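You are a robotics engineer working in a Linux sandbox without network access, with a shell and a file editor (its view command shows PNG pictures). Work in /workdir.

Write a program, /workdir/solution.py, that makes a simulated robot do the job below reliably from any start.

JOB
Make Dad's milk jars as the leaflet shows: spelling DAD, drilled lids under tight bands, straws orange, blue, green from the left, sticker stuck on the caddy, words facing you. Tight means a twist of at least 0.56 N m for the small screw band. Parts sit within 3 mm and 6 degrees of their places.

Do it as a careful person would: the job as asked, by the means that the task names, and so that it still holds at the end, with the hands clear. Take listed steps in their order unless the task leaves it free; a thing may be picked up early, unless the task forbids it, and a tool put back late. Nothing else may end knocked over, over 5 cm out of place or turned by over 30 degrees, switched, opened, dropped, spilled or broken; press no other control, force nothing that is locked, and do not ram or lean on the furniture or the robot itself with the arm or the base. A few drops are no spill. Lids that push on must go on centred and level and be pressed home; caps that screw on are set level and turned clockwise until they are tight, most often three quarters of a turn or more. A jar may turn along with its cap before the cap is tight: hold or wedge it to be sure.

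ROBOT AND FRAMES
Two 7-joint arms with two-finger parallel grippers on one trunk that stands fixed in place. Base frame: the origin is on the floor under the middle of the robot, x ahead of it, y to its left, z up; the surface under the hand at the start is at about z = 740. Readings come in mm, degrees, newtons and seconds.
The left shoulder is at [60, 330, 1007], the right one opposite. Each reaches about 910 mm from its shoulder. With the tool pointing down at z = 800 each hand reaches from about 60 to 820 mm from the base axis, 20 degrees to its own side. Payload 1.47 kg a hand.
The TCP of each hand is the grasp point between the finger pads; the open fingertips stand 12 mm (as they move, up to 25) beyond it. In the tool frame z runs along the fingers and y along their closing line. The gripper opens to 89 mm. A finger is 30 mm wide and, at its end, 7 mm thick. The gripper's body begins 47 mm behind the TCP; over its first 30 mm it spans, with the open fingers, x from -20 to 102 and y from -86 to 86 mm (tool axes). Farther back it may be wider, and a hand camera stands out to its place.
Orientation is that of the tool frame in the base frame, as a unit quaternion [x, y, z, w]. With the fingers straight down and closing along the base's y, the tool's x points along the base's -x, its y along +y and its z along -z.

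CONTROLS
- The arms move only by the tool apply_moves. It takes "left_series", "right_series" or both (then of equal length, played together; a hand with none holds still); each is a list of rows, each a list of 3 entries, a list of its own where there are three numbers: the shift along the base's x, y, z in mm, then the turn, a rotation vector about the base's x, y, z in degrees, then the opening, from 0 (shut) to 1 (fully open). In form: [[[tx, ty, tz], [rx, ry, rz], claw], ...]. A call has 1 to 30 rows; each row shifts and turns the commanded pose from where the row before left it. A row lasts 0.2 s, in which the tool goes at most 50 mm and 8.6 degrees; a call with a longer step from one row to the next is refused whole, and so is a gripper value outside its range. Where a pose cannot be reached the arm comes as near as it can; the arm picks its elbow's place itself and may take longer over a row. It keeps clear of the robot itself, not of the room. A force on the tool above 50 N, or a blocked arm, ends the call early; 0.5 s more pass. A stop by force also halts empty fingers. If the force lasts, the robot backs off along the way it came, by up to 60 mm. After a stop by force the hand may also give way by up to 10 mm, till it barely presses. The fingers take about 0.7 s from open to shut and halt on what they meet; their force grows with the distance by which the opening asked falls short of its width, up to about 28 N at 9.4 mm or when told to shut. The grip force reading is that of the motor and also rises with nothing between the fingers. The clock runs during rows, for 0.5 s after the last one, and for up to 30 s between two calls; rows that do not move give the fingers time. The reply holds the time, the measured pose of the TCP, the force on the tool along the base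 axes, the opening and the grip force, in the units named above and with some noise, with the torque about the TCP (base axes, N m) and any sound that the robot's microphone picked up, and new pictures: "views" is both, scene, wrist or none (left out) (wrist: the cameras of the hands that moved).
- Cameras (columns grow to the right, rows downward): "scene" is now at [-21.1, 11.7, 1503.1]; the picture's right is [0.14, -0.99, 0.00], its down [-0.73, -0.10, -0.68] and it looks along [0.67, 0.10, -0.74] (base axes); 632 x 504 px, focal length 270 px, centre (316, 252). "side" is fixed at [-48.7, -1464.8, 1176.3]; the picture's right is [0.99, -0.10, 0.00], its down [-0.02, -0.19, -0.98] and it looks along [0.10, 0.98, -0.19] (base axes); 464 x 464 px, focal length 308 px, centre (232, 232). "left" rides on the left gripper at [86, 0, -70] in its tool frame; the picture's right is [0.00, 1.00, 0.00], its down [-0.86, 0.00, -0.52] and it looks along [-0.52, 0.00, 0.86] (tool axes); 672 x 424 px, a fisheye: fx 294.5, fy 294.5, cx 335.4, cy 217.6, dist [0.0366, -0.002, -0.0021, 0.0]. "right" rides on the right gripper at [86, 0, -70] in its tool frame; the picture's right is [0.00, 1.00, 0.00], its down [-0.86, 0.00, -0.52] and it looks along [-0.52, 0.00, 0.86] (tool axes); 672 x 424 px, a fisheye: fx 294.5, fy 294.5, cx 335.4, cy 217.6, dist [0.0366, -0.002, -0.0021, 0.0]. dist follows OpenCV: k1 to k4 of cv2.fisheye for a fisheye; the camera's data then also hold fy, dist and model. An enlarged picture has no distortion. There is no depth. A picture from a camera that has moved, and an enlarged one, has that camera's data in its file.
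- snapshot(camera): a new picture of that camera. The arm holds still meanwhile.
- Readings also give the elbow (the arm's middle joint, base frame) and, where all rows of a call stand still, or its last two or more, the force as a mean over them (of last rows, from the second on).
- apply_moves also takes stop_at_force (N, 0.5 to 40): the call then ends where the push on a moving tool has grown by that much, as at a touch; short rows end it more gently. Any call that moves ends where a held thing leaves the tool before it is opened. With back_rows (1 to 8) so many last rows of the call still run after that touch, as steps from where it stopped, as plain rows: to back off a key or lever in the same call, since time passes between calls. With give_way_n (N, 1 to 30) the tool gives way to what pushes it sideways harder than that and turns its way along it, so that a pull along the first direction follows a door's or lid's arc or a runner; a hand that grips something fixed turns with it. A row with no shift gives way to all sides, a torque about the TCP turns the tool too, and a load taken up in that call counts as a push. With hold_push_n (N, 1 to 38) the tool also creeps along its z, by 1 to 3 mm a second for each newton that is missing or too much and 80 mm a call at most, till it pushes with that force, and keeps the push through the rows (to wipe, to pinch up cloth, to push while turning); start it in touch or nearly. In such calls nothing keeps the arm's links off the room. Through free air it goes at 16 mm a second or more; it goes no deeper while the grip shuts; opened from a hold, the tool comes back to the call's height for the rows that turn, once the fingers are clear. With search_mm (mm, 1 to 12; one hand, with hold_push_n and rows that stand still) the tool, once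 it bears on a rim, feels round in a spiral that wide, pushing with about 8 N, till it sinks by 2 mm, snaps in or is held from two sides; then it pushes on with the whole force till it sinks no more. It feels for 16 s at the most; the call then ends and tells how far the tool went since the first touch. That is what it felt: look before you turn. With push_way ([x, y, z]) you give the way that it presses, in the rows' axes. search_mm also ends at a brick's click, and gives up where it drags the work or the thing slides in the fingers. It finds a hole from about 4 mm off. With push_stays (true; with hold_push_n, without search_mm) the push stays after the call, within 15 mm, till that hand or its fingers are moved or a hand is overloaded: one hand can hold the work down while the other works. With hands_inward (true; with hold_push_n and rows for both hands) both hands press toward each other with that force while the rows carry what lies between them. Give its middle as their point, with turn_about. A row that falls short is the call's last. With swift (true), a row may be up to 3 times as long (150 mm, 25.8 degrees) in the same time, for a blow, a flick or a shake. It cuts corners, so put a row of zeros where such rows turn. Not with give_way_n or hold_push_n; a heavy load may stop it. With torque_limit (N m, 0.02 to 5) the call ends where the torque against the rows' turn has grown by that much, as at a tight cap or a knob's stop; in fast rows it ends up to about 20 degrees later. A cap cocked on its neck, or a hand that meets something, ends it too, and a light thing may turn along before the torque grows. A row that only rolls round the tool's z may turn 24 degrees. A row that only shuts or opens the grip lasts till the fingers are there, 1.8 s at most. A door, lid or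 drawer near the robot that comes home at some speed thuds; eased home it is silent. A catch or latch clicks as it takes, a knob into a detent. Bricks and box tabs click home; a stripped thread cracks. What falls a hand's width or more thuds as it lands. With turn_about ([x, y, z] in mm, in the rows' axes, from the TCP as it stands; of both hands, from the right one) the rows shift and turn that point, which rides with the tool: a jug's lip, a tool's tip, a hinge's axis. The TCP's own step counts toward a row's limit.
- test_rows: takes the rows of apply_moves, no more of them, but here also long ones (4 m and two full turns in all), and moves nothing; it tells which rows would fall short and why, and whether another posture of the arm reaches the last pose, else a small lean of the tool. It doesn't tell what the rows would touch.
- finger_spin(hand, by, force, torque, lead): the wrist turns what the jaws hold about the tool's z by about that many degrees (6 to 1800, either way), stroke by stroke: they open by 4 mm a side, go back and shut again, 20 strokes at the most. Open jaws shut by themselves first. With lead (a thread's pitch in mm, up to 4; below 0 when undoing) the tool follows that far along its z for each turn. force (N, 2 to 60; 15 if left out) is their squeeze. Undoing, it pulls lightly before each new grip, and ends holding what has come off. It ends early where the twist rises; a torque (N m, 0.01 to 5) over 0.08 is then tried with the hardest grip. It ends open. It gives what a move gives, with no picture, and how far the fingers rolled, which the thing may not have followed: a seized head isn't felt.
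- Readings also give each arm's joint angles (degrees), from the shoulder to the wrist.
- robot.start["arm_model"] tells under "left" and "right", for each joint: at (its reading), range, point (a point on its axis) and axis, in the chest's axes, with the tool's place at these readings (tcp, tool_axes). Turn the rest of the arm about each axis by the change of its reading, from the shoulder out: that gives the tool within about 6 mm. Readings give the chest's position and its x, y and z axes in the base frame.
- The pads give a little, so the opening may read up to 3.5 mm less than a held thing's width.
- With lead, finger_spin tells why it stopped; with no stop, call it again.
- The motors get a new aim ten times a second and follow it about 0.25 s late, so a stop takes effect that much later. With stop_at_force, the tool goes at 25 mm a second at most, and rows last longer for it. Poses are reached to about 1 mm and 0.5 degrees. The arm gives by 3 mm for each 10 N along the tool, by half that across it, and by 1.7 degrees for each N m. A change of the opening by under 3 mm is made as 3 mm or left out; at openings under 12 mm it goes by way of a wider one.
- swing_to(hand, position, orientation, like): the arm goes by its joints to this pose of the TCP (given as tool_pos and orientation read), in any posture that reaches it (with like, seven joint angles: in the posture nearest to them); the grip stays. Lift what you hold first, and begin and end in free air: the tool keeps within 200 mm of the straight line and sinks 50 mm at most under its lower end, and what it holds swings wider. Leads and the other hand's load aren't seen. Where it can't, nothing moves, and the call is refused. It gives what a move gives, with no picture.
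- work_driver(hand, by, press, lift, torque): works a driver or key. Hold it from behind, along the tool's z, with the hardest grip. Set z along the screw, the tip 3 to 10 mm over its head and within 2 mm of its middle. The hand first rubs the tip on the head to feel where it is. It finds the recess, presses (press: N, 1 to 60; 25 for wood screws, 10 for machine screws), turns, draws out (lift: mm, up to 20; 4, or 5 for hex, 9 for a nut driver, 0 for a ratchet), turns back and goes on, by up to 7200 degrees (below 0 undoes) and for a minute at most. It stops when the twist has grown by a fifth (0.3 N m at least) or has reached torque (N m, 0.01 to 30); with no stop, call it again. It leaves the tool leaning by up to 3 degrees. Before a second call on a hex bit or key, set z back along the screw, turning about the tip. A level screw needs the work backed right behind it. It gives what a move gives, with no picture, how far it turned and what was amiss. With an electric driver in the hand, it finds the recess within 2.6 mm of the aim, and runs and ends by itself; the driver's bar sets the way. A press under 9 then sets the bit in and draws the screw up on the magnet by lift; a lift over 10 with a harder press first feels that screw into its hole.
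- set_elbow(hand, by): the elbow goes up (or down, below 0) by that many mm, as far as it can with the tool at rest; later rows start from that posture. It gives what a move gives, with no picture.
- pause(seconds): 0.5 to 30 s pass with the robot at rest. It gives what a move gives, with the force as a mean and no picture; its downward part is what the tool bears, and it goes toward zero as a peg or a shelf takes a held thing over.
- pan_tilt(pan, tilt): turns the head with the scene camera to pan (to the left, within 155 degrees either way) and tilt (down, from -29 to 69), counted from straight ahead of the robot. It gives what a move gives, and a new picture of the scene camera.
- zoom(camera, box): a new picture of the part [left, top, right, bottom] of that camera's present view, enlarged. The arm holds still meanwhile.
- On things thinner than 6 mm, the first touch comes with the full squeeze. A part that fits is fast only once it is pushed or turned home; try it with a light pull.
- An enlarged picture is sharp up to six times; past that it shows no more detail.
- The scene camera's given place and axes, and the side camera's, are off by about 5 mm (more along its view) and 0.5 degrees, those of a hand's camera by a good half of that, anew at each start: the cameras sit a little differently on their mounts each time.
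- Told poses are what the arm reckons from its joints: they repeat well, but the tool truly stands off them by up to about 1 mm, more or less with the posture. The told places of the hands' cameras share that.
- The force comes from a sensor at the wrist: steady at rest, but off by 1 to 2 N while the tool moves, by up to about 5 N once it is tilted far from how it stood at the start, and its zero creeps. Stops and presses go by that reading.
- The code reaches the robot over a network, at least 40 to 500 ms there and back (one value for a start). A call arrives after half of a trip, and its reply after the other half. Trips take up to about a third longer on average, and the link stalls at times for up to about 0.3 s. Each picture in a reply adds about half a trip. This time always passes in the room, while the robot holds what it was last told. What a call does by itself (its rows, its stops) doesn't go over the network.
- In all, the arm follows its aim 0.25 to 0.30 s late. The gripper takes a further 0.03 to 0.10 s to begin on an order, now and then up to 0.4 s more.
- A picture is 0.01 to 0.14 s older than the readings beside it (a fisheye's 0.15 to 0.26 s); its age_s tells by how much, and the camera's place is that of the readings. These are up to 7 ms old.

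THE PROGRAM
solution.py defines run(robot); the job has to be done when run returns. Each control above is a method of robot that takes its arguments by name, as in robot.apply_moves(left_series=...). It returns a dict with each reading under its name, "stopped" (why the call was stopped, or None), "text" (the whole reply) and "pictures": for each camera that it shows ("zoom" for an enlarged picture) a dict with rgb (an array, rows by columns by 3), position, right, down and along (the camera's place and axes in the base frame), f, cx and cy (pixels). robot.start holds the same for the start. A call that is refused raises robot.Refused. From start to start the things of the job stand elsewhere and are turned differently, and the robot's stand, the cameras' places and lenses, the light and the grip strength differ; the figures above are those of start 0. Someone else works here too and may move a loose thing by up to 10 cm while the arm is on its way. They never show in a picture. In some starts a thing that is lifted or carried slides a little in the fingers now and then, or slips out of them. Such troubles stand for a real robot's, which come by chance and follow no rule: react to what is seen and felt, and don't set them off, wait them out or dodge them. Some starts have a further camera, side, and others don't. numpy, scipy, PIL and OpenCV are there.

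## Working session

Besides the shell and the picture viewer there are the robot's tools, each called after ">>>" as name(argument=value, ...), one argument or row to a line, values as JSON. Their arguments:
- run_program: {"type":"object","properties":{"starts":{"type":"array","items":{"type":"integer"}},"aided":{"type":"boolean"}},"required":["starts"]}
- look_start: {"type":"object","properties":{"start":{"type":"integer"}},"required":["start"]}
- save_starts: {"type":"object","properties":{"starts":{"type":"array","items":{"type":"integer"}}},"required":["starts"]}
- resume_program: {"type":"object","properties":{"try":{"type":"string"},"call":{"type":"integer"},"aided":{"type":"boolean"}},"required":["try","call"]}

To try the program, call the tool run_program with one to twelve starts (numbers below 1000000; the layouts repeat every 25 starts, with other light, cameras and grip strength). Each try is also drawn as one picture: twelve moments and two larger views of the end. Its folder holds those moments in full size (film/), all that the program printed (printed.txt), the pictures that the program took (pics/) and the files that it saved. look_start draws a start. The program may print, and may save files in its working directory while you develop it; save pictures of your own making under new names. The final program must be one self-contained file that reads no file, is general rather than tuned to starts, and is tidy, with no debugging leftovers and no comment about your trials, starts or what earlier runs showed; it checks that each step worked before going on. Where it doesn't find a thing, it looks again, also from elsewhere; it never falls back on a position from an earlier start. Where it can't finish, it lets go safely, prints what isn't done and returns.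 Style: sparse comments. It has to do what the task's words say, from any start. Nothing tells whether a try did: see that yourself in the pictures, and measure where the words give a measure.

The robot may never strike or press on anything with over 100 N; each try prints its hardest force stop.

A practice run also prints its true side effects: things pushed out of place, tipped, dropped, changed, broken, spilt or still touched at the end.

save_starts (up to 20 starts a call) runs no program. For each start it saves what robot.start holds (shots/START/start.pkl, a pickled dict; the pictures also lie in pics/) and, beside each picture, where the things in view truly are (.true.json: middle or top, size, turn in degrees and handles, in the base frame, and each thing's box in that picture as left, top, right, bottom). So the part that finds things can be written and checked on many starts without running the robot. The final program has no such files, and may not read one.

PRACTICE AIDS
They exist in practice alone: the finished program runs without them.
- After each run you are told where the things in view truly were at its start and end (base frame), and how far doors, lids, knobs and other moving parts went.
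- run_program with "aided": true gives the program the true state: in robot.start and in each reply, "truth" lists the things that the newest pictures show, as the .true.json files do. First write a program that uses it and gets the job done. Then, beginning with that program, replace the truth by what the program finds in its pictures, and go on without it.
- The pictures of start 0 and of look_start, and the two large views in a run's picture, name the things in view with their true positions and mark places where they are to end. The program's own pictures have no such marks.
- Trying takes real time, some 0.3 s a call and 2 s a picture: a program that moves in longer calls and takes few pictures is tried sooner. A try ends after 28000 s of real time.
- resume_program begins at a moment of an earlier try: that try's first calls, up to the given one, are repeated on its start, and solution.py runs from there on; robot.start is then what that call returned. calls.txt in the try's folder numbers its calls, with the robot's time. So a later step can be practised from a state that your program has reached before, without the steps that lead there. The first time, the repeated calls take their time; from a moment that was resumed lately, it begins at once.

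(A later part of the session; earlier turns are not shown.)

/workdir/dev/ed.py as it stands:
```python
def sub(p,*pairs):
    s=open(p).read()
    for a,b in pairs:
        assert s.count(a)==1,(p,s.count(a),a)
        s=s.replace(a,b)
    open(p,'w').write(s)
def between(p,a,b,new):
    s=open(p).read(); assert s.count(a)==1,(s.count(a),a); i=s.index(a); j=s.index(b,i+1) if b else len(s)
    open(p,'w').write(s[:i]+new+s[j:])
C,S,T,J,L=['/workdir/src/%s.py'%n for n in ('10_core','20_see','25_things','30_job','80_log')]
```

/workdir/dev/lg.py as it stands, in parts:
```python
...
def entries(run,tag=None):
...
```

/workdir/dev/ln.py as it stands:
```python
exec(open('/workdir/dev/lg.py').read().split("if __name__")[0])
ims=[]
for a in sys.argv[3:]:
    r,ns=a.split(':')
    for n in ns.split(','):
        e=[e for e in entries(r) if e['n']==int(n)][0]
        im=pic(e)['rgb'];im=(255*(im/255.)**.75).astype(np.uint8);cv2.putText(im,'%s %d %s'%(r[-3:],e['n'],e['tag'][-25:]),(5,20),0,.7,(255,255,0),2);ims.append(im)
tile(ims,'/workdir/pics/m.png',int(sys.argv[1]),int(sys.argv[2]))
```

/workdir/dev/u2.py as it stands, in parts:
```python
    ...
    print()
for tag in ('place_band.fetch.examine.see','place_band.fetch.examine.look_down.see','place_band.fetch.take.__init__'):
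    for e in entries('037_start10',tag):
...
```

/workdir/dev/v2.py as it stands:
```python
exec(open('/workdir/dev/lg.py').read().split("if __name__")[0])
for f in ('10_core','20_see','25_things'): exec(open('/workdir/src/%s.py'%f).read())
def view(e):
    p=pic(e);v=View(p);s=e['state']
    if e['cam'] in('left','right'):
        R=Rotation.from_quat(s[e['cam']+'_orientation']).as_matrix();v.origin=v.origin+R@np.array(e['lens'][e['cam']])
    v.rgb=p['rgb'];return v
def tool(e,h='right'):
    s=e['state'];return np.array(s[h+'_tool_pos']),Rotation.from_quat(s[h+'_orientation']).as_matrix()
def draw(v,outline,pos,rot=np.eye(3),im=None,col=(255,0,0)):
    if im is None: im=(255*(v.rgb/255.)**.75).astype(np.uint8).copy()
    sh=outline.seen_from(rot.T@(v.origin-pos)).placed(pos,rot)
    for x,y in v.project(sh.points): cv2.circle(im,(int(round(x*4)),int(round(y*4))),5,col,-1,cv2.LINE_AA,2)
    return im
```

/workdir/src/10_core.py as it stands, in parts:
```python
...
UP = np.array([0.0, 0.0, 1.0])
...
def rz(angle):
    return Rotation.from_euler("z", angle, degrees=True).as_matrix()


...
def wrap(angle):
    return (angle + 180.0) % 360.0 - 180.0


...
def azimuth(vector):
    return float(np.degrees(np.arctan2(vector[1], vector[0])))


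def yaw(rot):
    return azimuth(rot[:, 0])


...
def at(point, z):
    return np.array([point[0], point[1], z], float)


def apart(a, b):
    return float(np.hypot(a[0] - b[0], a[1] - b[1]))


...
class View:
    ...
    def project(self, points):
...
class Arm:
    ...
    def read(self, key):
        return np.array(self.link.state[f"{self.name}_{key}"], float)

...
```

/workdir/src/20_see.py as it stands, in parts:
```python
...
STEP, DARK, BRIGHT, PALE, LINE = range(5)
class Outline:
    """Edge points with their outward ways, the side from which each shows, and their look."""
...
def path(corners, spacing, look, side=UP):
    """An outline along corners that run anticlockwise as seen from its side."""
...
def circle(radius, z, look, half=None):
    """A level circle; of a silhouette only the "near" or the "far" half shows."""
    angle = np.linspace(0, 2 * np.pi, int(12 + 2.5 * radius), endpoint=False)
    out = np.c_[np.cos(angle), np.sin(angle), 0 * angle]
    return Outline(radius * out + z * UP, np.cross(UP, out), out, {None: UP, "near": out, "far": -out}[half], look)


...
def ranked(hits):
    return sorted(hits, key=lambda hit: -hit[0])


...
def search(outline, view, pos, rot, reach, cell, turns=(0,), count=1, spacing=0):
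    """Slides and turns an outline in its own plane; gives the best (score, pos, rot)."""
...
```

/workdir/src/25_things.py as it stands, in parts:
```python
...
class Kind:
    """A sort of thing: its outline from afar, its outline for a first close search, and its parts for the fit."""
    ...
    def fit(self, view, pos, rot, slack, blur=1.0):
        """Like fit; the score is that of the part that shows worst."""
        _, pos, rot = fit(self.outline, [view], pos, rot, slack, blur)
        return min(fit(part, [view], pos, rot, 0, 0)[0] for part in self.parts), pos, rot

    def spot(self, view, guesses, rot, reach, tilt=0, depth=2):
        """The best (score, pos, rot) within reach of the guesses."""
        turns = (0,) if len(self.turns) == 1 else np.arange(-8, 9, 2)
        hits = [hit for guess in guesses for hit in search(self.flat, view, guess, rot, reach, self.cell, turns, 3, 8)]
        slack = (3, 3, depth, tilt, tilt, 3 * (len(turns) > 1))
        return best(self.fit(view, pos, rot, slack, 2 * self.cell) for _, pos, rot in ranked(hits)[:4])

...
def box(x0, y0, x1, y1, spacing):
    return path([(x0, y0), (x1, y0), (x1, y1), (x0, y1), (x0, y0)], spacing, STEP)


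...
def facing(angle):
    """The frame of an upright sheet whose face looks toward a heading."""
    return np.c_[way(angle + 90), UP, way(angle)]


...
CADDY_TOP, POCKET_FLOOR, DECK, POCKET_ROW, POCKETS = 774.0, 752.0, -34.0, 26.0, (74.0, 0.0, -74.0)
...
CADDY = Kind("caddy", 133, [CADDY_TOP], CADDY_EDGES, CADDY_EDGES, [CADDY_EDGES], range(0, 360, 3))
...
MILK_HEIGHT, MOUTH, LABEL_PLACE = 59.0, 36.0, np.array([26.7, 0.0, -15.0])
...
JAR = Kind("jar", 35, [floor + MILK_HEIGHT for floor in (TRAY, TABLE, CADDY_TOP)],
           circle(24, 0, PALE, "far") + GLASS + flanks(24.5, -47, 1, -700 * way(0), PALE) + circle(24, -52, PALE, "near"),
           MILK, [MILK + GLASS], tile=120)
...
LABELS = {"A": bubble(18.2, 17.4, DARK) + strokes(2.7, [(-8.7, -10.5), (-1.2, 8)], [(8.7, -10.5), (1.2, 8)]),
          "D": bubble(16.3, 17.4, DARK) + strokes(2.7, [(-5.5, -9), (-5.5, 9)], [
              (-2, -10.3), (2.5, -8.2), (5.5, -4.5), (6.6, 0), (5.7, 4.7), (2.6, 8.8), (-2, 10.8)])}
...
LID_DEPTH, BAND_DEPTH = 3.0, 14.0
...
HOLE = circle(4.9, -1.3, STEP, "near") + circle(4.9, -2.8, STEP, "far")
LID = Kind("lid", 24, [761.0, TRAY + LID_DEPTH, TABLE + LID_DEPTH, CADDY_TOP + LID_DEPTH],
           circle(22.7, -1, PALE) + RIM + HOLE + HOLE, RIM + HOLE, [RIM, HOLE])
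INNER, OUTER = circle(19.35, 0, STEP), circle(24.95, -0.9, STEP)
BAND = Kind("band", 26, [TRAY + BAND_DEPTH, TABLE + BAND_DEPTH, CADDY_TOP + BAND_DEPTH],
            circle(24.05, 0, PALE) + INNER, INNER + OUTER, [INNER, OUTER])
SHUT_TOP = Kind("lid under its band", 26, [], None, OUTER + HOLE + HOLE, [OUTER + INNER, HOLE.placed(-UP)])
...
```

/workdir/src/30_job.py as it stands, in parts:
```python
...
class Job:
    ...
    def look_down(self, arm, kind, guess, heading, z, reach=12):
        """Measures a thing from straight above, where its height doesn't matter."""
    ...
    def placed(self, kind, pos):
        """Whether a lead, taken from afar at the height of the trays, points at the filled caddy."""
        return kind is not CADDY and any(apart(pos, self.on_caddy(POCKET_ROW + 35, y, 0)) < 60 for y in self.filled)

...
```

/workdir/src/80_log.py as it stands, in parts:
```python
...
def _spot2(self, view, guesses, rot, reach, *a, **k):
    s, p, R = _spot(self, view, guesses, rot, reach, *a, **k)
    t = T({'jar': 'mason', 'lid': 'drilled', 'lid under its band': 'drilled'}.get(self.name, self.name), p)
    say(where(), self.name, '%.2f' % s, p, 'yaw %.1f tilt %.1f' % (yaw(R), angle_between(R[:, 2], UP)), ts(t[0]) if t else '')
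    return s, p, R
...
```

```bash
cd /workdir && python3 - <<'E'
import json,glob
for r in sorted(glob.glob('runs/046*')):
    e=[json.loads(l) for l in open(r+'/log.jsonl')][-1]
    print(r[-3:],[(t['name'][-5:],t['tilt'],t['foot_top_z']) for t in e['truth'] if any(k in t['name'] for k in('straw','band'))], [(t['tilt'],t['foot_top_z']) for t in e['truth'] if 'sticker' in t['name']])
print([t for t in e['truth'] if 'band' in t['name'] or 'sticker' in t['name']][:2])
E
grep -h "finger_spin" runs/046*/moves.txt | sed 's/.*-> //' | cut -c1-95 | awk '{print}' | head -40; ls runs/046_start65; tail -5 runs/046_start65/printed.txt | cut -c1-300
```

```text
102 [('straw', 0, [757.0, 907.0]), ('straw', 0, [757.0, 907.0]), ('straw', 0, [757.0, 907.0]), (' band', 0, [836.0, 850.0]), (' band', 0, [836.0, 850.0]), (' band', 0, [836.0, 850.0])] [(0, [774.0, 775.0])]
107 [('straw', 0, [757.0, 907.0]), ('straw', 0, [757.0, 907.0]), ('straw', 0, [757.0, 907.0]), (' band', 0, [836.0, 850.0]), (' band', 0, [836.0, 850.0]), (' band', 0, [836.0, 850.0])] [(0, [774.0, 775.0])]
113 [('straw', 0, [757.0, 907.0]), ('straw', 0, [757.0, 907.0]), ('straw', 0, [757.0, 907.0]), (' band', 0, [836.0, 850.0]), (' band', 0, [836.0, 850.0]), (' band', 0, [836.0, 850.0])] [(0, [774.0, 775.0])]
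t34 [('straw', 0, [757.0, 907.0]), ('straw', 0, [757.0, 907.0]), ('straw', 0, [757.0, 907.0]), (' band', 0, [836.0, 850.0]), (' band', 0, [836.0, 850.0]), (' band', 0, [836.0, 850.0])] [(0, [774.0, 775.0])]
t37 [('straw', 0, [757.0, 907.0]), ('straw', 0, [757.0, 907.0]), ('straw', 0, [757.0, 907.0]), (' band', 0, [836.0, 850.0]), (' band', 0, [836.0, 850.0]), (' band', 0, [836.0, 850.0])] [(0, [774.0, 775.0])]
t50 [('straw', 0, [757.0, 907.0]), ('straw', 0, [757.0, 907.0]), ('straw', 0, [757.0, 907.0]), (' band', 0, [836.0, 850.0]), (' band', 0, [836.0, 850.0]), (' band', 0, [836.0, 850.0])] [(0, [774.0, 775.0])]
t51 [('straw', 0, [757.0, 907.0]), ('straw', 0, [757.0, 907.0]), ('straw', 0, [757.0, 907.0]), (' band', 0, [836.0, 850.0]), (' band', 0, [836.0, 850.0]), (' band', 0, [836.0, 850.0])] [(0, [774.0, 775.0])]
t54 [('straw', 0, [757.0, 907.0]), ('straw', 0, [757.0, 907.0]), ('straw', 0, [757.0, 907.0]), (' band', 0, [836.0, 850.0]), (' band', 0, [836.0, 850.0]), (' band', 0, [836.0, 850.0])] [(0, [774.0, 775.0])]
t55 [('straw', 0, [757.0, 907.0]), ('straw', 0, [757.0, 907.0]), ('straw', 0, [757.0, 907.0]), (' band', 0, [836.0, 850.0]), (' band', 0, [836.0, 850.0]), (' band', 0, [836.0, 850.0])] [(0, [774.0, 775.0])]
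t58 [('straw', 0, [757.0, 907.0]), ('straw', 0, [757.0, 907.0]), ('straw', 0, [757.0, 907.0]), (' band', 0, [836.0, 850.0]), (' band', 0, [836.0, 850.0]), (' band', 0, [836.0, 850.0])] [(0, [774.0, 775.0])]
t64 [('straw', 0, [757.0, 907.0]), ('straw', 0, [757.0, 907.0]), ('straw', 0, [757.0, 907.0]), (' band', 0, [836.0, 850.0]), (' band', 0, [836.0, 850.0]), (' band', 0, [836.0, 850.0])] [(0, [774.0, 775.0])]
t65 [('straw', 0, [757.0, 907.0]), ('straw', 0, [757.0, 907.0]), ('straw', 0, [757.0, 907.0]), (' band', 0, [836.0, 850.0]), (' band', 0, [836.0, 850.0]), (' band', 0, [836.0, 850.0])] [(0, [774.0, 775.0])]
[{'name': 'speech bubble sticker', 'centre': [394.0, -5.0, 774.0], 'size': [84.0, 38.0, 0.0], 'yaw': -90.0, 'tilt': 0, 'foot_top_z': [774.0, 775.0]}, {'name': 'small screw band', 'centre': [452.0, -80.0, 843.0], 'size': [51.0, 51.0, 14.0], 'yaw': -112.0, 'tilt': 0, 'foot_top_z': [836.0, 850.0]}]
[454.0, 67.2, 861.6] F [0.7, -0.6, -1.0] T [0.09, 0.15, 0.0] g 64.0 j [ 50  23  -6 105   3  52 
[454.7, -5.3, 862.8] F [0.6, -0.1, -1.2] T [0.02, 0.12, -0.01] g 64.0 j [ 18  16  22 116  -8  4
[454.2, -79.4, 862.9] F [0.4, -0.2, -1.0] T [0.02, 0.08, -0.01] g 64.8 j [ 12   8  21 126  -4  
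[452.0, 70.6, 862.6] F [0.1, 0.0, 0.7] T [-0.01, 0.01, 0.0] g 75.2 j [ 71  26 -29 104  15  53 1
[444.9, -8.1, 861.1] F [0.2, 0.0, 0.8] T [0.01, 0.02, 0.0] g 64.0 j [ 77  18 -40 117  15  51 14
[438.2, -83.3, 862.6] F [0.3, -0.2, 0.5] T [0.04, 0.05, 0.04] g 64.0 j [ 32   5   1 130   0  45
[455.1, 69.2, 862.6] F [0.5, -1.0, 0.4] T [0.16, 0.09, 0.0] g 64.0 j [ 52  24  -8 103   4  54 1
[454.3, -3.2, 862.5] F [0.3, -0.9, 0.7] T [0.15, 0.05, -0.01] g 64.0 j [ 22  16  19 116  -7  50
[453.4, -76.7, 861.7] F [0.2, -1.5, 0.7] T [0.22, 0.04, -0.02] g 64.8 j [ 23   8  10 126  -2  4
[454.9, 70.5, 863.0] F [-0.3, 0.5, 0.1] T [-0.06, -0.04, 0.0] g 64.4 j [ 37  24  10 103  -5  54
[454.7, -3.3, 863.2] F [-0.5, 0.5, 0.2] T [-0.06, -0.07, -0.01] g 64.0 j [ 22  16  19 116  -7  
[455.6, -77.6, 862.5] F [-0.5, 0.2, 0.1] T [-0.02, -0.07, -0.01] g 64.4 j [ 23   8  10 125  -2 
[453.6, 68.3, 861.5] F [0.0, 0.8, 0.1] T [-0.11, 0.0, -0.01] g 64.8 j [ 32  24  14 105  -7  52 
[453.3, -3.4, 860.7] F [0.1, 0.4, -0.1] T [-0.06, 0.03, -0.01] g 64.8 j [ 36  15   4 116  -1  4
[451.7, -80.6, 863.1] F [0.1, 0.2, 0.1] T [-0.05, 0.04, 0.0] g 64.0 j [ 10   8  23 127  -5  46 
[453.8, 68.4, 861.4] F [-0.2, -0.3, 0.2] T [0.02, -0.03, -0.02] g 64.0 j [ 32  24  14 104  -7  
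[453.5, -3.0, 863.3] F [-0.1, -0.1, 0.1] T [-0.03, -0.01, -0.03] g 64.0 j [ 18  16  23 116  -8 
[452.3, -80.8, 860.6] F [0.2, -0.1, 0.4] T [-0.02, 0.02, -0.02] g 64.0 j [ 12   8  21 127  -4  
[454.1, 66.1, 862.6] F [0.0, -0.1, 0.1] T [0.01, 0.0, 0.01] g 64.8 j [ 48  23  -3 104   1  52 1
[453.4, -4.7, 863.9] F [0.2, -0.3, 0.3] T [0.04, 0.03, 0.01] g 64.0 j [ 39  15   1 115   0  50 
[454.0, -79.7, 862.6] F [0.0, -0.2, 0.0] T [0.02, 0.01, 0.0] g 64.8 j [ 11   8  22 126  -4  47 
[452.2, 70.5, 861.3] F [0.4, 0.7, -0.2] T [-0.13, 0.08, -0.02] g 63.9 j [ 37  24  10 103  -5  5
[452.2, -3.8, 862.9] F [0.4, 0.6, 0.0] T [-0.11, 0.08, -0.02] g 64.8 j [ 21  16  20 116  -7  50
[452.5, -75.9, 862.5] F [-0.1, 0.9, -0.3] T [-0.13, 0.01, -0.01] g 64.4 j [ 12   8  21 126  -4 
[454.2, 66.0, 863.0] F [0.1, 0.3, -0.3] T [-0.04, 0.02, 0.0] g 64.1 j [ 52  23  -7 104   3  53 
[453.1, -8.7, 862.4] F [0.2, 0.2, 0.0] T [-0.03, 0.03, 0.0] g 64.1 j [ 19  16  22 117  -8  49 -
[453.0, -80.0, 862.1] F [0.4, 0.2, -0.2] T [-0.02, 0.08, 0.01] g 64.4 j [ 11   7  22 128  -4  4
[454.3, 71.3, 862.9] F [-0.3, 0.4, 0.0] T [-0.08, -0.04, 0.0] g 64.0 j [ 50  24  -5 103   2  53
[454.4, -3.2, 862.6] F [-0.3, 0.6, -0.4] T [-0.11, -0.03, -0.01] g 64.8 j [ 35  15   5 116  -2 
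[453.5, -77.1, 863.8] F [-0.1, 0.0, -0.3] T [-0.02, 0.0, -0.01] g 64.0 j [ 29   7   4 126  -2  
[454.4, 68.3, 863.0] F [0.1, -0.5, -0.4] T [0.08, 0.02, 0.0] g 63.9 j [ 34  24  13 104  -7  52 
[454.6, -5.1, 863.5] F [0.0, -0.3, -0.5] T [0.05, 0.0, -0.02] g 63.9 j [ 21  16  19 116  -7  50
[453.3, -79.6, 863.3] F [0.1, -0.4, -0.6] T [0.07, 0.02, -0.01] g 63.9 j [ 12   7  20 127  -4  
[452.1, 69.0, 863.3] F [0.2, 0.4, 0.2] T [-0.1, 0.05, -0.02] g 63.9 j [ 38  23   8 105  -5  51 
[452.9, -5.9, 860.9] F [-0.2, 0.2, 0.3] T [-0.06, 0.0, -0.01] g 64.8 j [ 39  15   0 117   1  48
[452.9, -80.7, 855.1] F [0.0, 0.1, 0.3] T [-0.05, 0.03, -0.01] g 74.7 j [ 20   8  12 127  -2  4
calls.txt
film
film.png
log.jsonl
moves.txt
pics
printed.txt
say.txt
solution.py
state.jsonl
band 1: the band is not in the hand
```

```bash
cd /workdir && grep -h "look_down.see jar" runs/046*/say.txt | awk '{print $3,$5}' | sort -k1,1 -k2n | awk '{a[$1]=a[$1]" "$2} END{for(k in a) print k, substr(a[k],1,80)}'; awk '/===== band 3/,/===== the green/' runs/046_start65/say.txt | grep -v survey | sed 's/stopped in row.*//; s/place_band\.//; s/ yaw 0.0 tilt 0.0//' | cut -c1-200; grep -h "TROUBLE" -B3 -A12 runs/045_start58/say.txt | grep "caddy" | cut -c1-200 | head
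```

```text
place_lid.look_down.see  0.51 0.57 0.58 0.59 0.59 0.60 0.61 0.61 0.62 0.62 0.62 0.62 0.62 0.63 0.63 0.63
place_jar.look_down.see  0.54 0.56 0.56 0.57 0.57 0.58 0.59 0.59 0.60 0.60 0.61 0.61 0.61 0.61 0.62 0.62
#647 2249s ===== band 3 time 988.9
#651 2279s fetch.examine.see band 0.79 [ 737.24 -189.9   759.5 ] true [736.0, -190.0] yaw -92 tilt 0 z [746.0, 760.0]
#654 2291s fetch.examine.look_down.see band 0.79 [ 737.15 -189.88  760.77] true [736.0, -190.0] yaw -92 tilt 0 z [746.0, 760.0]
#657 2309s    fetch.take right [737.0, -189.3, 771.5] F [-0.4, 0.1, 0.4] T [-0.05, -0.04, -0.01] gap 65.7 
#661 2324s fetch.take.__init__ band 0.46 [ 737.93 -191.72  759.42] true [737.0, -190.0] yaw -92 tilt 0 z [746.0, 760.0]
#668 2365s look_down.see lid 0.70 [454.86 -79.98 850.1 ] true [453.0, -80.0] yaw -92 tilt 0 z [846.0, 849.0]
#671 2380s seat held band [-0.54  1.23 11.7 ] slide [0. 0. 0.] tilt 0.3 pos [454.92 -80.13 871.6 ] true [454.0, -80.0] yaw -100 tilt 0 z [857.0, 872.0]
#679 2417s    seat.lower right [453.2, -79.9, 860.8] F [0.0, 0.3, 0.7] T [-0.08, 0.03, -0.01] gap 50.5 
#679 2417s ===== tightening band 3 time 1035.3
#680 2533s    tighten right [452.9, -80.7, 855.1] F [0.0, 0.1, 0.3] T [-0.05, 0.03, -0.01] gap 74.7 the twist at the wrist rose to the torque asked for
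#680 2533s ['fingers rolled: 355.0', 'strokes: 4', 'stopped: the twist at the wrist rose to the torque asked for']
#687 2572s ===== the green straw time 1070.8
#25 40s place_caddy.measure_caddy.see caddy 0.83 [614.01  29.19 772.93] yaw -101.1 tilt 0.0 true [614.0, 29.0] yaw 169 tilt 0 z [740.0, 774.0]
#28 45s place_caddy.see caddy 0.53 [626.3   42.15 772.95] yaw -94.8 tilt 0.0 
#29 48s    place_caddy left [621.1, 62.1, 787.9] F [-0.8, 0.3, 1.3] T [0.03, -0.02, 0.03] gap 84.0 stopped in row 11 (left hand): the force on the tool changed by as muc
#30 49s TROUBLE place_caddy the fingers missed the caddy's deck
#38 63s survey caddy 0.76(548,53) 0.58(542,0) 0.56(619,44) 0.52(474,59) 0.51(533,-235) 0.50(819,396)
#43 71s place_caddy.measure_caddy.see caddy 0.84 [554.02  48.07 773.11] yaw -94.9 tilt 0.0 true [554.0, 47.0] yaw 175 tilt 0 z [740.0, 774.0]
#46 75s place_caddy.see caddy 0.75 [553.15  48.19 773.56] yaw -94.9 tilt 0.0 true [554.0, 47.0] yaw 175 tilt 0 z [740.0, 774.0]
#47 77s    place_caddy left [557.2, 81.6, 778.1] F [0.2, 0.3, 0.0] T [-0.05, 0.04, 0.0] gap 84.0 
#52 92s    place_caddy left [394.3, -4.6, 778.2] F [-0.6, 0.0, -4.4] T [0.05, 0.05, -0.01] gap 64.0 stopped in row 8 (left hand): the force on the tool changed by as much
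#57 98s place_caddy.measure_caddy.see caddy 0.81 [428.57  -4.38 773.22] yaw 0.0 tilt 0.0 true [428.0, -6.0] yaw -90 tilt 0 z [740.0, 774.0]
```

```bash
cd /workdir && cp -r src src_old3 && python3 - <<'E'
exec(open('/workdir/dev/ed.py').read())
sub(T,("""INNER, OUTER = circle(19.35, 0, STEP), circle(24.95, -0.9, STEP)
""","""INNER = circle(19.4, 0, STEP)
OUTER = circle(24.9, -0.9, STEP, "far") + circle(24, 0, STEP, "near") + circle(25.6, -BAND_DEPTH, STEP, "near")
"""))
E
cat > dev/v5.py <<'E'
exec(open('/workdir/dev/v2.py').read())
from multiprocessing import Pool
OO=circle(24.95,-.9,STEP)
OLD=Kind("x", 26, [], None, OO + HOLE + HOLE, [OO + circle(19.35,0,STEP), HOLE.placed(-UP)])
def job(r):
    o=[]
    for e in entries(r):
        v=view(e)
        def near(name):
            t=[t for t in e['truth'] if name in t['name']]
            if not t: return None
            t=min(t,key=lambda t:np.linalg.norm(v.project(at(t['centre'],t['foot_top_z'][1]))-np.array(v.rgb.shape[1::-1])/2));return at(t['centre'],t['foot_top_z'][1])
        if e['tag'].endswith('sight_straw'):
            y={'green':-74,'blue':0,'orange':74}[e['step'].split()[1]]
            t=min([t for t in e['truth'] if 'band' in t['name']],key=lambda t:abs(t['centre'][1]-y));tr=at(t['centre'],850)
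            row=[]
            for K in (OLD,SHUT_TOP):
                s,q,_=K.spot(v,[tr+(2,2,0)],np.eye(3),25,depth=0);_,q,_=fit(HOLE,[v],q-UP,np.eye(3),(.5,.5,0,0,0,0),.5);row+=[s,*(q-tr)[:2]]
            o.append((e['cam'],row))
        if e['tag']=='place_band.look_down.see':
            tr=near('drilled');o.append(('band on lid',[BAND.spot(v,[at(tr,z) for z in (760,754,788,855,862)],np.eye(3),40)[0],LID.spot(v,[tr+(9,9,0)],np.eye(3),25)[0]]))
        if e['tag']=='place_lid.look_down.see' and any(t['foot_top_z'][1]>860 for t in e['truth'] if 'drilled' in t['name']):
            tr=near('mason');o.append(('lid on jar',[LID.spot(v,[at(tr,z) for z in LID.heights+[849]],np.eye(3),40)[0]]))
    return o
if __name__=='__main__':
  with Pool(2) as P:
    A={}
    for o in P.map(job,sorted(glob.glob('/workdir/runs/046*'))):
        for k,row in o: A.setdefault(k,[]).append(row)
    for k,a in A.items():
        a=np.array(a);print(k,len(a),'min',a.min(0),'mean',a.mean(0),'max',a.max(0))
        if a.shape[1]==6: print('   diff',np.abs(a[:,1:3]-a[:,4:6]).max(0))
E
time python3 dev/v5.py
```

```text
multiprocessing.pool.RemoteTraceback: 
"""
Traceback (most recent call last):
  File "/workdir/dev/v5.py", line 8, in job
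    v=view(e)
  File "<string>", line 6, in view
KeyError: 'left'
"""

The above exception was the direct cause of the following exception:

Traceback (most recent call last):
  File "/workdir/dev/v5.py", line 28, in <module>
    for o in P.map(job,sorted(glob.glob('/workdir/runs/046*'))):
             ~~~~~^^^^^^^^^^^^^^^^^^^^^^^^^^^^^^^^^^^^^^^^^^^^^
KeyError: 'left'

real	0m0.569s
user	0m0.535s
sys	0m0.079s
```

```bash
cd /workdir && sed -i 's/^        v=view(e)$/        if not e["lens"]: continue\n        v=view(e)/' dev/v5.py && time python3 dev/v5.py
```

```text
lid on jar 36 min [0.06] mean [0.17] max [0.34]
band on lid 39 min [0.3  0.66] mean [0.35 0.76] max [0.41 0.84]
left 52 min [ 0.49 -1.08 -1.74  0.5  -1.08 -1.74] mean [0.67 0.29 0.61 0.67 0.29 0.61] max [0.73 1.42 2.33 0.74 1.42 2.33]
   diff [0.01 0.02]
scene 52 min [  0.47 -11.29 -12.67   0.47 -11.17 -12.22] mean [ 0.56 -1.98 -1.27  0.57 -1.95 -1.26] max [0.71 6.56 5.3  0.65 6.65 5.34]
   diff [0.93 0.49]
real	0m50.988s
user	1m15.729s
sys	0m2.856s
```

```bash
cd /workdir && grep -h " \(caddy\|jar\|lid\|band\|sticker\|lid under its band\) [01]\.[0-9][0-9] \[" runs/046*/say.txt | sed 's/lid under its band/top/' | awk '{print $3"/"$4,$5}' | sort -k1,1 -k2n | awk '{n[$1]++; if(n[$1]<=5) a[$1]=a[$1]" "$2; m[$1]=$2} END{for(k in a) print k, n[k], a[k], "..", m[k]}' | sort; grep -h "read_label\|search_straw\|straw_axis\|find_fingers" runs/046*/say.txt | awk '{print $3"/"$4,$5}' | sort -k1,1 -k2n | awk '{n[$1]++; a[$1]=a[$1]" "$2} END{for(k in a) print k, n[k], substr(a[k],1,330)}' | sort
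```

```text
lay_sticker.confirm_caddy.confirm.see/caddy 12  0.81 0.82 0.82 0.82 0.83 .. 0.85
lay_sticker.peel_sticker.confirm.see/sticker 24  0.41 0.41 0.47 0.47 0.47 .. 0.52
lay_sticker.peel_sticker.examine.see/sticker 12  0.79 0.80 0.82 0.83 0.84 .. 0.86
lay_sticker.see/sticker 41  0.70 0.71 0.71 0.71 0.71 .. 0.74
place_band.fetch.examine.look_down.see/band 41  0.74 0.74 0.74 0.75 0.75 .. 0.86
place_band.fetch.examine.see/band 42  0.38 0.75 0.76 0.76 0.76 .. 0.86
place_band.fetch.take.__init__/band 38  0.46 0.46 0.47 0.49 0.51 .. 0.73
place_band.look_down.see/lid 39  0.27 0.66 0.66 0.68 0.69 .. 0.84
place_band.seat.look/band 3  0.50 0.59 0.65 .. 0.65
place_band.steady_caddy.visit_caddy.measure_caddy.see/caddy 17  0.55 0.56 0.56 0.56 0.57 .. 0.60
place_caddy.confirm_caddy.confirm.see/caddy 12  0.73 0.73 0.74 0.74 0.75 .. 0.80
place_caddy.measure_caddy.see/caddy 24  0.76 0.77 0.78 0.81 0.81 .. 0.90
place_jar.confirm.see/jar 36  0.43 0.44 0.45 0.45 0.47 .. 0.71
place_jar.confirm_caddy.confirm.see/caddy 36  0.61 0.61 0.61 0.61 0.62 .. 0.76
place_jar.examine_jar/jar 59  0.58 0.59 0.60 0.61 0.63 .. 0.75
place_jar.look_down.see/jar 36  0.54 0.56 0.56 0.57 0.57 .. 0.69
place_lid.fetch.examine.look_down.see/lid 36  0.77 0.79 0.79 0.79 0.79 .. 0.84
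place_lid.fetch.examine.see/lid 36  0.73 0.74 0.74 0.74 0.74 .. 0.81
place_lid.fetch.take.__init__/lid 36  0.59 0.60 0.61 0.64 0.64 .. 0.72
place_lid.look/lid 1  0.76 .. 0.76
place_lid.look_down.see/jar 36  0.51 0.57 0.58 0.59 0.59 .. 0.68
place_lid.look_down.see/lid 37  0.66 0.67 0.68 0.70 0.71 .. 0.86
place_lid.take.__init__/lid 1  0.75 .. 0.75
place_straw.sight_straw/top 104  0.47 0.48 0.48 0.49 0.51 .. 0.73
press_sticker.confirm_caddy.confirm.see/caddy 12  0.81 0.85 0.86 0.86 0.86 .. 0.88
press_sticker.see/sticker 12  0.79 0.80 0.80 0.80 0.82 .. 0.83
calibrate/find_fingers 24  0.83 0.83 0.83 0.84 0.85 0.85 0.85 0.85 0.85 0.85 0.85 0.86 0.86 0.86 0.86 0.87 0.87 0.87 0.87 0.87 0.87 0.88 0.88 0.88
inspect.straw_stands/search_straw 36  0.32 0.34 0.34 0.36 0.36 0.36 0.37 0.37 0.37 0.37 0.37 0.37 0.38 0.38 0.38 0.38 0.38 0.38 0.38 0.38 0.39 0.39 0.39 0.40 0.51 0.53 0.53 0.53 0.54 0.55 0.56 0.56 0.56 0.58 0.58 0.59
place_jar.examine_jar/read_label 59  0.16 0.16 0.16 0.16 0.17 0.18 0.18 0.19 0.20 0.20 0.20 0.20 0.21 0.21 0.21 0.23 0.24 0.28 0.31 0.42 0.56 0.67 0.68 0.68 0.68 0.69 0.69 0.70 0.70 0.70 0.70 0.71 0.73 0.73 0.74 0.74 0.74 0.74 0.75 0.75 0.75 0.75 0.75 0.76 0.76 0.77 0.77 0.77 0.78 0.78 0.79 0.79 0.79 0.79 0.80 0.80 0.81 0.82 0.83
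place_straw.sight_straw/straw_axis 52  0.75 0.76 0.77 0.78 0.78 0.78 0.79 0.79 0.79 0.79 0.79 0.79 0.80 0.80 0.80 0.80 0.80 0.80 0.80 0.81 0.81 0.81 0.81 0.81 0.81 0.82 0.82 0.82 0.82 0.82 0.82 0.83 0.83 0.83 0.83 0.83 0.83 0.83 0.83 0.83 0.83 0.84 0.84 0.84 0.84 0.85 0.85 0.85 0.85 0.86 0.86 0.86
place_straw.straw_stands/search_straw 36  0.34 0.35 0.37 0.37 0.37 0.37 0.37 0.37 0.38 0.38 0.38 0.38 0.38 0.38 0.39 0.39 0.39 0.39 0.39 0.39 0.40 0.41 0.41 0.42 0.53 0.54 0.54 0.54 0.54 0.56 0.56 0.56 0.56 0.59 0.59 0.60
place_straw.take_straw.<genexpr>/search_straw 108  0.02 0.02 0.02 0.02 0.02 0.02 0.02 0.03 0.03 0.03 0.03 0.03 0.03 0.03 0.03 0.03 0.03 0.03 0.03 0.03 0.03 0.03 0.03 0.03 0.03 0.03 0.03 0.03 0.03 0.03 0.03 0.03 0.03 0.03 0.03 0.03 0.03 0.03 0.03 0.03 0.03 0.03 0.03 0.03 0.03 0.04 0.04 0.04 0.04 0.04 0.04 0.04 0.04 0.04 0.04 0.04 0.04 0.04 0.04 0.04 0.04 0.04 0.04 0.04 0.04 0.05
place_straw.take_straw/search_straw 72  0.21 0.23 0.27 0.30 0.31 0.31 0.32 0.33 0.33 0.33 0.33 0.33 0.33 0.34 0.34 0.34 0.34 0.34 0.34 0.34 0.34 0.34 0.34 0.35 0.35 0.35 0.35 0.35 0.35 0.36 0.36 0.36 0.36 0.37 0.37 0.37 0.37 0.37 0.37 0.37 0.37 0.37 0.37 0.37 0.37 0.37 0.38 0.38 0.38 0.38 0.38 0.43 0.44 0.45 0.45 0.46 0.46 0.46 0.46 0.47 0.47 0.47 0.48 0.49 0.49 0.49
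place_straw.take_straw/straw_axis 36  0.68 0.73 0.73 0.73 0.74 0.75 0.75 0.75 0.75 0.75 0.77 0.78 0.78 0.79 0.79 0.79 0.79 0.80 0.80 0.80 0.80 0.81 0.81 0.81 0.82 0.83 0.84 0.84 0.84 0.85 0.85 0.86 0.86 0.86 0.86 0.88
```

```bash
cd /workdir && grep -h "read_label 0.[45]" -B1 runs/046*/say.txt | cut -c1-190; cat > dev/v6.py <<'E'
exec(open('/workdir/dev/v2.py').read())
from multiprocessing import Pool
ENDS=path([(66,115),(-66,115)],6,STEP)+path([(-66,-115),(66,-115)],6,STEP)
SIDES=path([(66,-115),(66,115)],6,STEP)+path([(-66,115),(-66,-115)],6,STEP)
POCK=functools.reduce(Outline.__add__, [box(-2.25, y - 28.25, 54.25, y + 28.25, 4) for y in POCKETS])
def job(r):
    o=[];rng=np.random.default_rng(1)
    for e in entries(r):
        if not e['lens'] or e['cam']=='scene' or not re.search('(measure|confirm)_caddy',e['tag']): continue
        t=[t for t in e['truth'] if 'caddy' in t['name']]
        if not t: continue
        v=view(e);tr=at(t[0]['centre'],774);R=rz(t[0]['yaw']+90)
        def sc(g,reach):
            s,q,Q=CADDY.spot(v,[g],R,reach);return [s]+[fit(p,[v],q,Q,0,0)[0] for p in (ENDS,SIDES,POCK)],q
        k=e['tag'].split('.')[0]+('.m' if 'measure' in e['tag'] else '.c')
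        o.append((k,'true',sc(tr,10)[0]))
        for d in ((0,74),(0,-74),(56,0),(-56,0),(-64,0),(0,14),(12,0),rng.uniform(-90,90,2)):
            s,q=sc(tr+R@(*d,0),8)
            if apart(q,tr)>4:o.append((k,'false',s))
    return o
if __name__=='__main__':
  with Pool(2) as P:
    A={}
    for o in P.map(job,sorted(glob.glob('/workdir/runs/046*'))):
        for k,b,row in o: A.setdefault((k,b),[]).append(row)
    for k,a in sorted(A.items()):
        a=np.array(a);a=np.c_[a,a[:,1:].min(1),a[:,1:3].min(1)];print(k,len(a),a.min(0) if k[1]=='true' else a.max(0))
E
time python3 dev/v6.py
```

```text
#150 452s place_jar.examine_jar jar 0.73 [570.56 291.26 806.17] yaw 0.0 tilt 0.0 true [569.0, 292.0] yaw 3 tilt 0 z [746.0, 841.0]
#150 453s place_jar.examine_jar read_label 0.56 A yaw -87.0
--
#249 731s place_jar.examine_jar jar 0.74 [570.45 291.44 806.27] yaw 0.0 tilt 0.0 true [569.0, 292.0] yaw 3 tilt 0 z [746.0, 841.0]
#249 732s place_jar.examine_jar read_label 0.42 D yaw -81.4
('lay_sticker.c', 'false') 72 [0.59 0.67 0.75 0.68 0.48 0.63]
('lay_sticker.c', 'true') 12 [0.81 0.86 0.65 0.84 0.65 0.65]
('place_band.m', 'false') 102 [0.5  0.73 0.7  0.52 0.44 0.61]
('place_band.m', 'true') 17 [0.55 0.7  0.6  0.48 0.48 0.6 ]
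('place_caddy.c', 'false') 73 [0.61 0.67 0.73 0.68 0.46 0.54]
('place_caddy.c', 'true') 12 [0.73 0.7  0.68 0.71 0.68 0.68]
('place_caddy.m', 'false') 144 [0.65 0.78 0.77 0.7  0.45 0.53]
('place_caddy.m', 'true') 24 [0.76 0.68 0.72 0.75 0.68 0.68]
('place_jar.c', 'false') 220 [0.69 0.73 0.79 0.77 0.51 0.53]
('place_jar.c', 'true') 36 [0.61 0.26 0.56 0.6  0.26 0.26]
('press_sticker.c', 'false') 72 [0.61 0.67 0.72 0.69 0.45 0.67]
('press_sticker.c', 'true') 12 [0.81 0.86 0.72 0.84 0.72 0.72]
real	0m47.001s
user	1m30.186s
sys	0m0.181s
```

```bash
cd /workdir && grep "examine_jar\|=====" runs/046_start37/say.txt | cut -c1-150 | sed -n 4,32p; python3 dev/ln.py 3 520 046_start37:150,249,252
```

```text
#116 378s ===== pressing the sticker on time 174.2
#136 422s ===== jar 1 time 200.9
#144 436s place_jar.examine_jar jar 0.67 [567.46 292.64 805.89] yaw 0.0 tilt 0.0 true [569.0, 292.0] yaw 3 tilt 0 z [746.0, 841.0]
#144 437s place_jar.examine_jar read_label 0.16 D yaw 106.0
#147 444s place_jar.examine_jar jar 0.66 [569.65 293.62 806.03] yaw 0.0 tilt 0.0 true [569.0, 292.0] yaw 3 tilt 0 z [746.0, 841.0]
#147 445s place_jar.examine_jar read_label 0.18 A yaw 114.3
#150 452s place_jar.examine_jar jar 0.73 [570.56 291.26 806.17] yaw 0.0 tilt 0.0 true [569.0, 292.0] yaw 3 tilt 0 z [746.0, 841.0]
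#150 453s place_jar.examine_jar read_label 0.56 A yaw -87.0
#150 453s TROUBLE place_jar.examine_jar another jar stands in the fingers' way
#154 464s place_jar.examine_jar jar 0.67 [593.38 220.86 805.9 ] yaw 0.0 tilt 0.0 true [595.0, 220.0] yaw -90 tilt 0 z [746.0, 841.0]
#154 464s place_jar.examine_jar read_label 0.75 D yaw -179.5
#195 587s ===== jar 2 time 306.5
#200 594s place_jar.examine_jar jar 0.61 [609.   128.25 805.87] yaw 0.0 tilt 0.0 true [610.0, 127.0] yaw -90 tilt 0 z [746.0, 841.0]
#200 595s place_jar.examine_jar read_label 0.70 A yaw -179.9
#235 699s ===== jar 3 time 374.3
#243 714s place_jar.examine_jar jar 0.66 [567.46 292.74 805.59] yaw 0.0 tilt 0.0 true [569.0, 292.0] yaw 3 tilt 0 z [746.0, 841.0]
#243 715s place_jar.examine_jar read_label 0.19 D yaw -160.7
#246 722s place_jar.examine_jar jar 0.68 [569.81 293.42 806.01] yaw 0.0 tilt 0.0 true [569.0, 292.0] yaw 3 tilt 0 z [746.0, 841.0]
#246 723s place_jar.examine_jar read_label 0.21 D yaw 21.1
#249 731s place_jar.examine_jar jar 0.74 [570.45 291.44 806.27] yaw 0.0 tilt 0.0 true [569.0, 292.0] yaw 3 tilt 0 z [746.0, 841.0]
#249 732s place_jar.examine_jar read_label 0.42 D yaw -81.4
#252 739s place_jar.examine_jar jar 0.68 [568.15 290.26 806.18] yaw 0.0 tilt 0.0 true [569.0, 292.0] yaw 3 tilt 0 z [746.0, 841.0]
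#252 740s place_jar.examine_jar read_label 0.81 D yaw -86.6
#291 862s ===== lid 1 time 472.6
#329 942s ===== lid 2 time 519.0
#365 1021s ===== lid 3 time 566.5
#394 1085s ===== band 1 time 605.6
#441 1283s ===== tightening band 1 time 675.3
#447 1452s ===== band 2 time 718.0
```

View /workdir/pics/m.png

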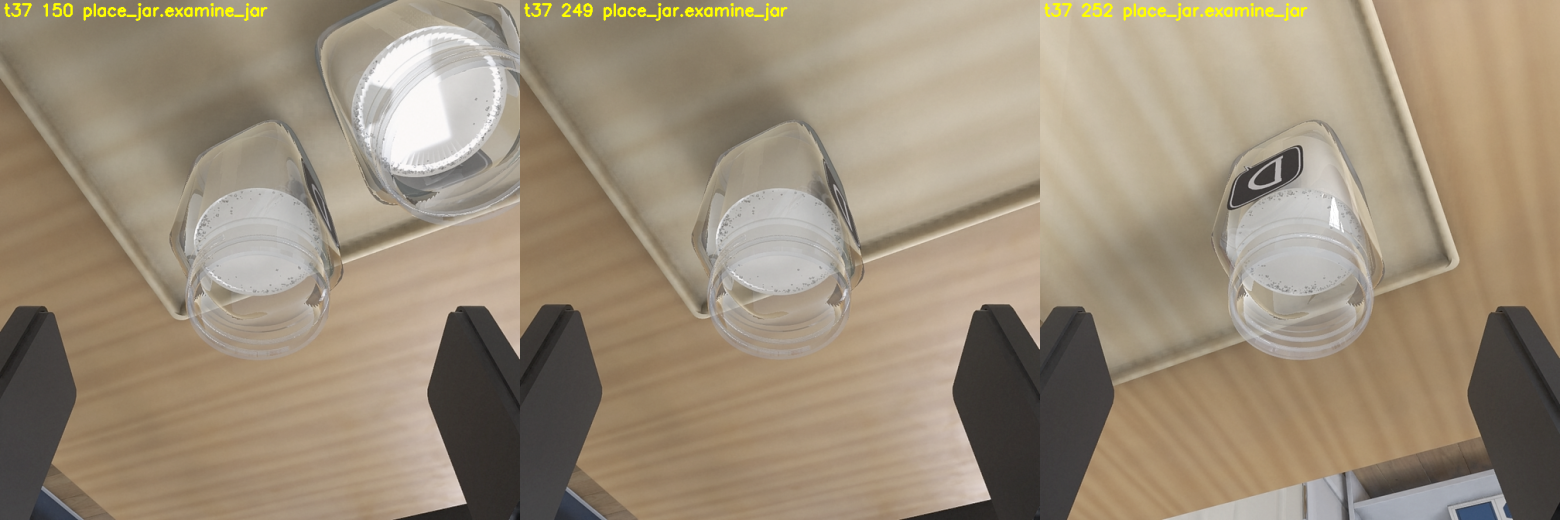

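```bash
cd /workdir && cat > dev/v7.py <<'E'
exec(open('/workdir/dev/v2.py').read())
from multiprocessing import Pool
def job(r):
    o=[]
    if not os.path.exists(r+'/log.jsonl'): return o
    try: E=entries(r)
    except Exception: return o
    for e in E:
        if not e['tag'].endswith('examine_jar'): continue
        v=view(e);t=[t for t in e['truth'] if 'mason' in t['name']]
        if not t: continue
        t=min(t,key=lambda t:np.linalg.norm(v.project(at(t['centre'],805))-np.array(v.rgb.shape[1::-1])/2));tr=at(t['centre'],t['foot_top_z'][0]+59)
        s,milk,_=JAR.spot(v,[tr],np.eye(3),10)
        ang=wrap(t['yaw']-90-azimuth(v.origin-milk))
        if abs(ang)>80: continue
        hits={}
        for letter,label in LABELS.items():
            tries=[search(label,v,milk+rz(a)@LABEL_PLACE,facing(a),6,.6)[0] for a in azimuth(v.origin-milk)+np.arange(-57,58,3)]
            h=[]
            for _,pos,fr in ranked(tries)[:4]:
                sc,_,fr=fit(label,[v],pos,fr,(2,2,2,0,3,0));h.append((sc,wrap(yaw(fr@facing(0).T)-t['yaw']+90)))
            hits[letter]=max(h)
        b,w=sorted(hits,key=lambda k:-hits[k][0])
        o.append((abs(ang),r[-6:],e['n'],b,hits[b][0],hits[w][0],hits[b][1]))
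    return o
if __name__=='__main__':
  with Pool(2) as P:
    A=sorted(sum(P.map(job,sorted(glob.glob('/workdir/runs/04[056]*'))),[]))
    a=np.array([x[4:] for x in A if x[0]<27]);print(len(a),a.min(0),a.max(0),(a[:,0]-a[:,1]).min())
    for x in A:
        if x[0]>=27: print('%.0f %s %d %s %.2f %.2f %.1f'%x,end=' | ')
E
time python3 dev/v7.py
```

```text
50 [ 0.69  0.39 -1.35] [0.84 0.52 0.74] 0.26470774494772753
27 tart37 218 D 0.82 0.46 0.5 | 27 art107 239 A 0.68 0.42 -0.4 | 28 tart58 135 D 0.68 0.44 -0.9 | 28 tart58 163 D 0.67 0.43 0.1 | 28 tart54 215 A 0.78 0.44 0.1 | 28 tart54 182 A 0.77 0.45 0.1 | 29 tart62 155 D 0.74 0.46 0.3 | 29 tart65 261 A 0.68 0.40 0.2 | 29 tart68 228 A 0.83 0.50 -0.4 | 29 tart65 230 A 0.68 0.40 -0.1 | 30 tart41 234 A 0.71 0.45 -0.7 | 31 tart67 230 D 0.71 0.44 0.4 | 32 tart72 145 D 0.78 0.42 -0.3 | 32 tart51 205 A 0.74 0.45 -0.4 | 32 tart36 242 A 0.69 0.45 -0.6 | 32 tart31 201 D 0.71 0.46 0.1 | 32 tart41 142 D 0.78 0.45 0.1 | 33 tart55 242 A 0.71 0.44 0.2 | 33 tart55 260 A 0.71 0.44 -0.4 | 33 tart51 195 A 0.73 0.43 -0.4 | 34 tart50 257 A 0.73 0.45 -0.2 | 34 tart50 272 A 0.74 0.45 0.6 | 35 art102 177 A 0.76 0.45 -0.3 | 35 tart28 222 A 0.69 0.45 -0.9 | 36 tart58 228 A 0.69 0.44 -1.2 | 36 tart58 253 A 0.68 0.44 -1.2 | 36 tart37 154 D 0.75 0.47 0.5 | 36 tart62 200 A 0.71 0.45 -0.0 | 37 tart54 157 D 0.79 0.42 0.0 | 37 tart54 268 D 0.79 0.43 0.0 | 37 tart54 135 D 0.79 0.42 0.0 | 37 tart54 227 D 0.79 0.42 0.0 | 39 tart67 276 A 0.70 0.45 0.6 | 40 tart31 246 A 0.65 0.44 3.2 | 45 tart37 200 A 0.70 0.49 0.1 | 46 art107 144 D 0.74 0.41 0.4 | 49 tart31 155 D 0.77 0.45 -0.1 | 51 tart55 306 D 0.64 0.47 4.9 | 52 tart64 143 D 0.67 0.49 2.6 | 52 tart50 175 D 0.77 0.48 -0.1 | 52 tart64 139 D 0.68 0.49 2.5 | 53 tart50 145 D 0.77 0.48 -0.1 | 56 tart51 245 D 0.74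 0.52 0.1 | 56 tart51 255 D 0.74 0.52 0.2 | 56 tart51 147 D 0.75 0.53 0.0 | 56 tart51 149 D 0.75 0.52 0.0 | 58 tart62 292 D 0.75 0.56 0.9 | 62 tart37 181 D 0.69 0.56 0.2 | 63 tart37 150 A 0.56 0.41 -0.0 | 63 tart37 142 D 0.41 0.38 5.5 | 63 tart37 249 D 0.42 0.39 5.6 | 63 tart37 215 D 0.41 0.40 5.4 | 64 tart62 254 D 0.47 0.40 9.0 | 64 tart62 151 D 0.47 0.43 7.8 | 68 tart67 183 D 0.31 0.25 18.3 | 72 tart59 198 A 0.23 0.21 120.6 | 72 tart34 176 A 0.21 0.19 122.7 | 75 art113 143 A 0.23 0.19 126.0 | 
real	0m54.319s
user	1m42.870s
sys	0m0.382s
```

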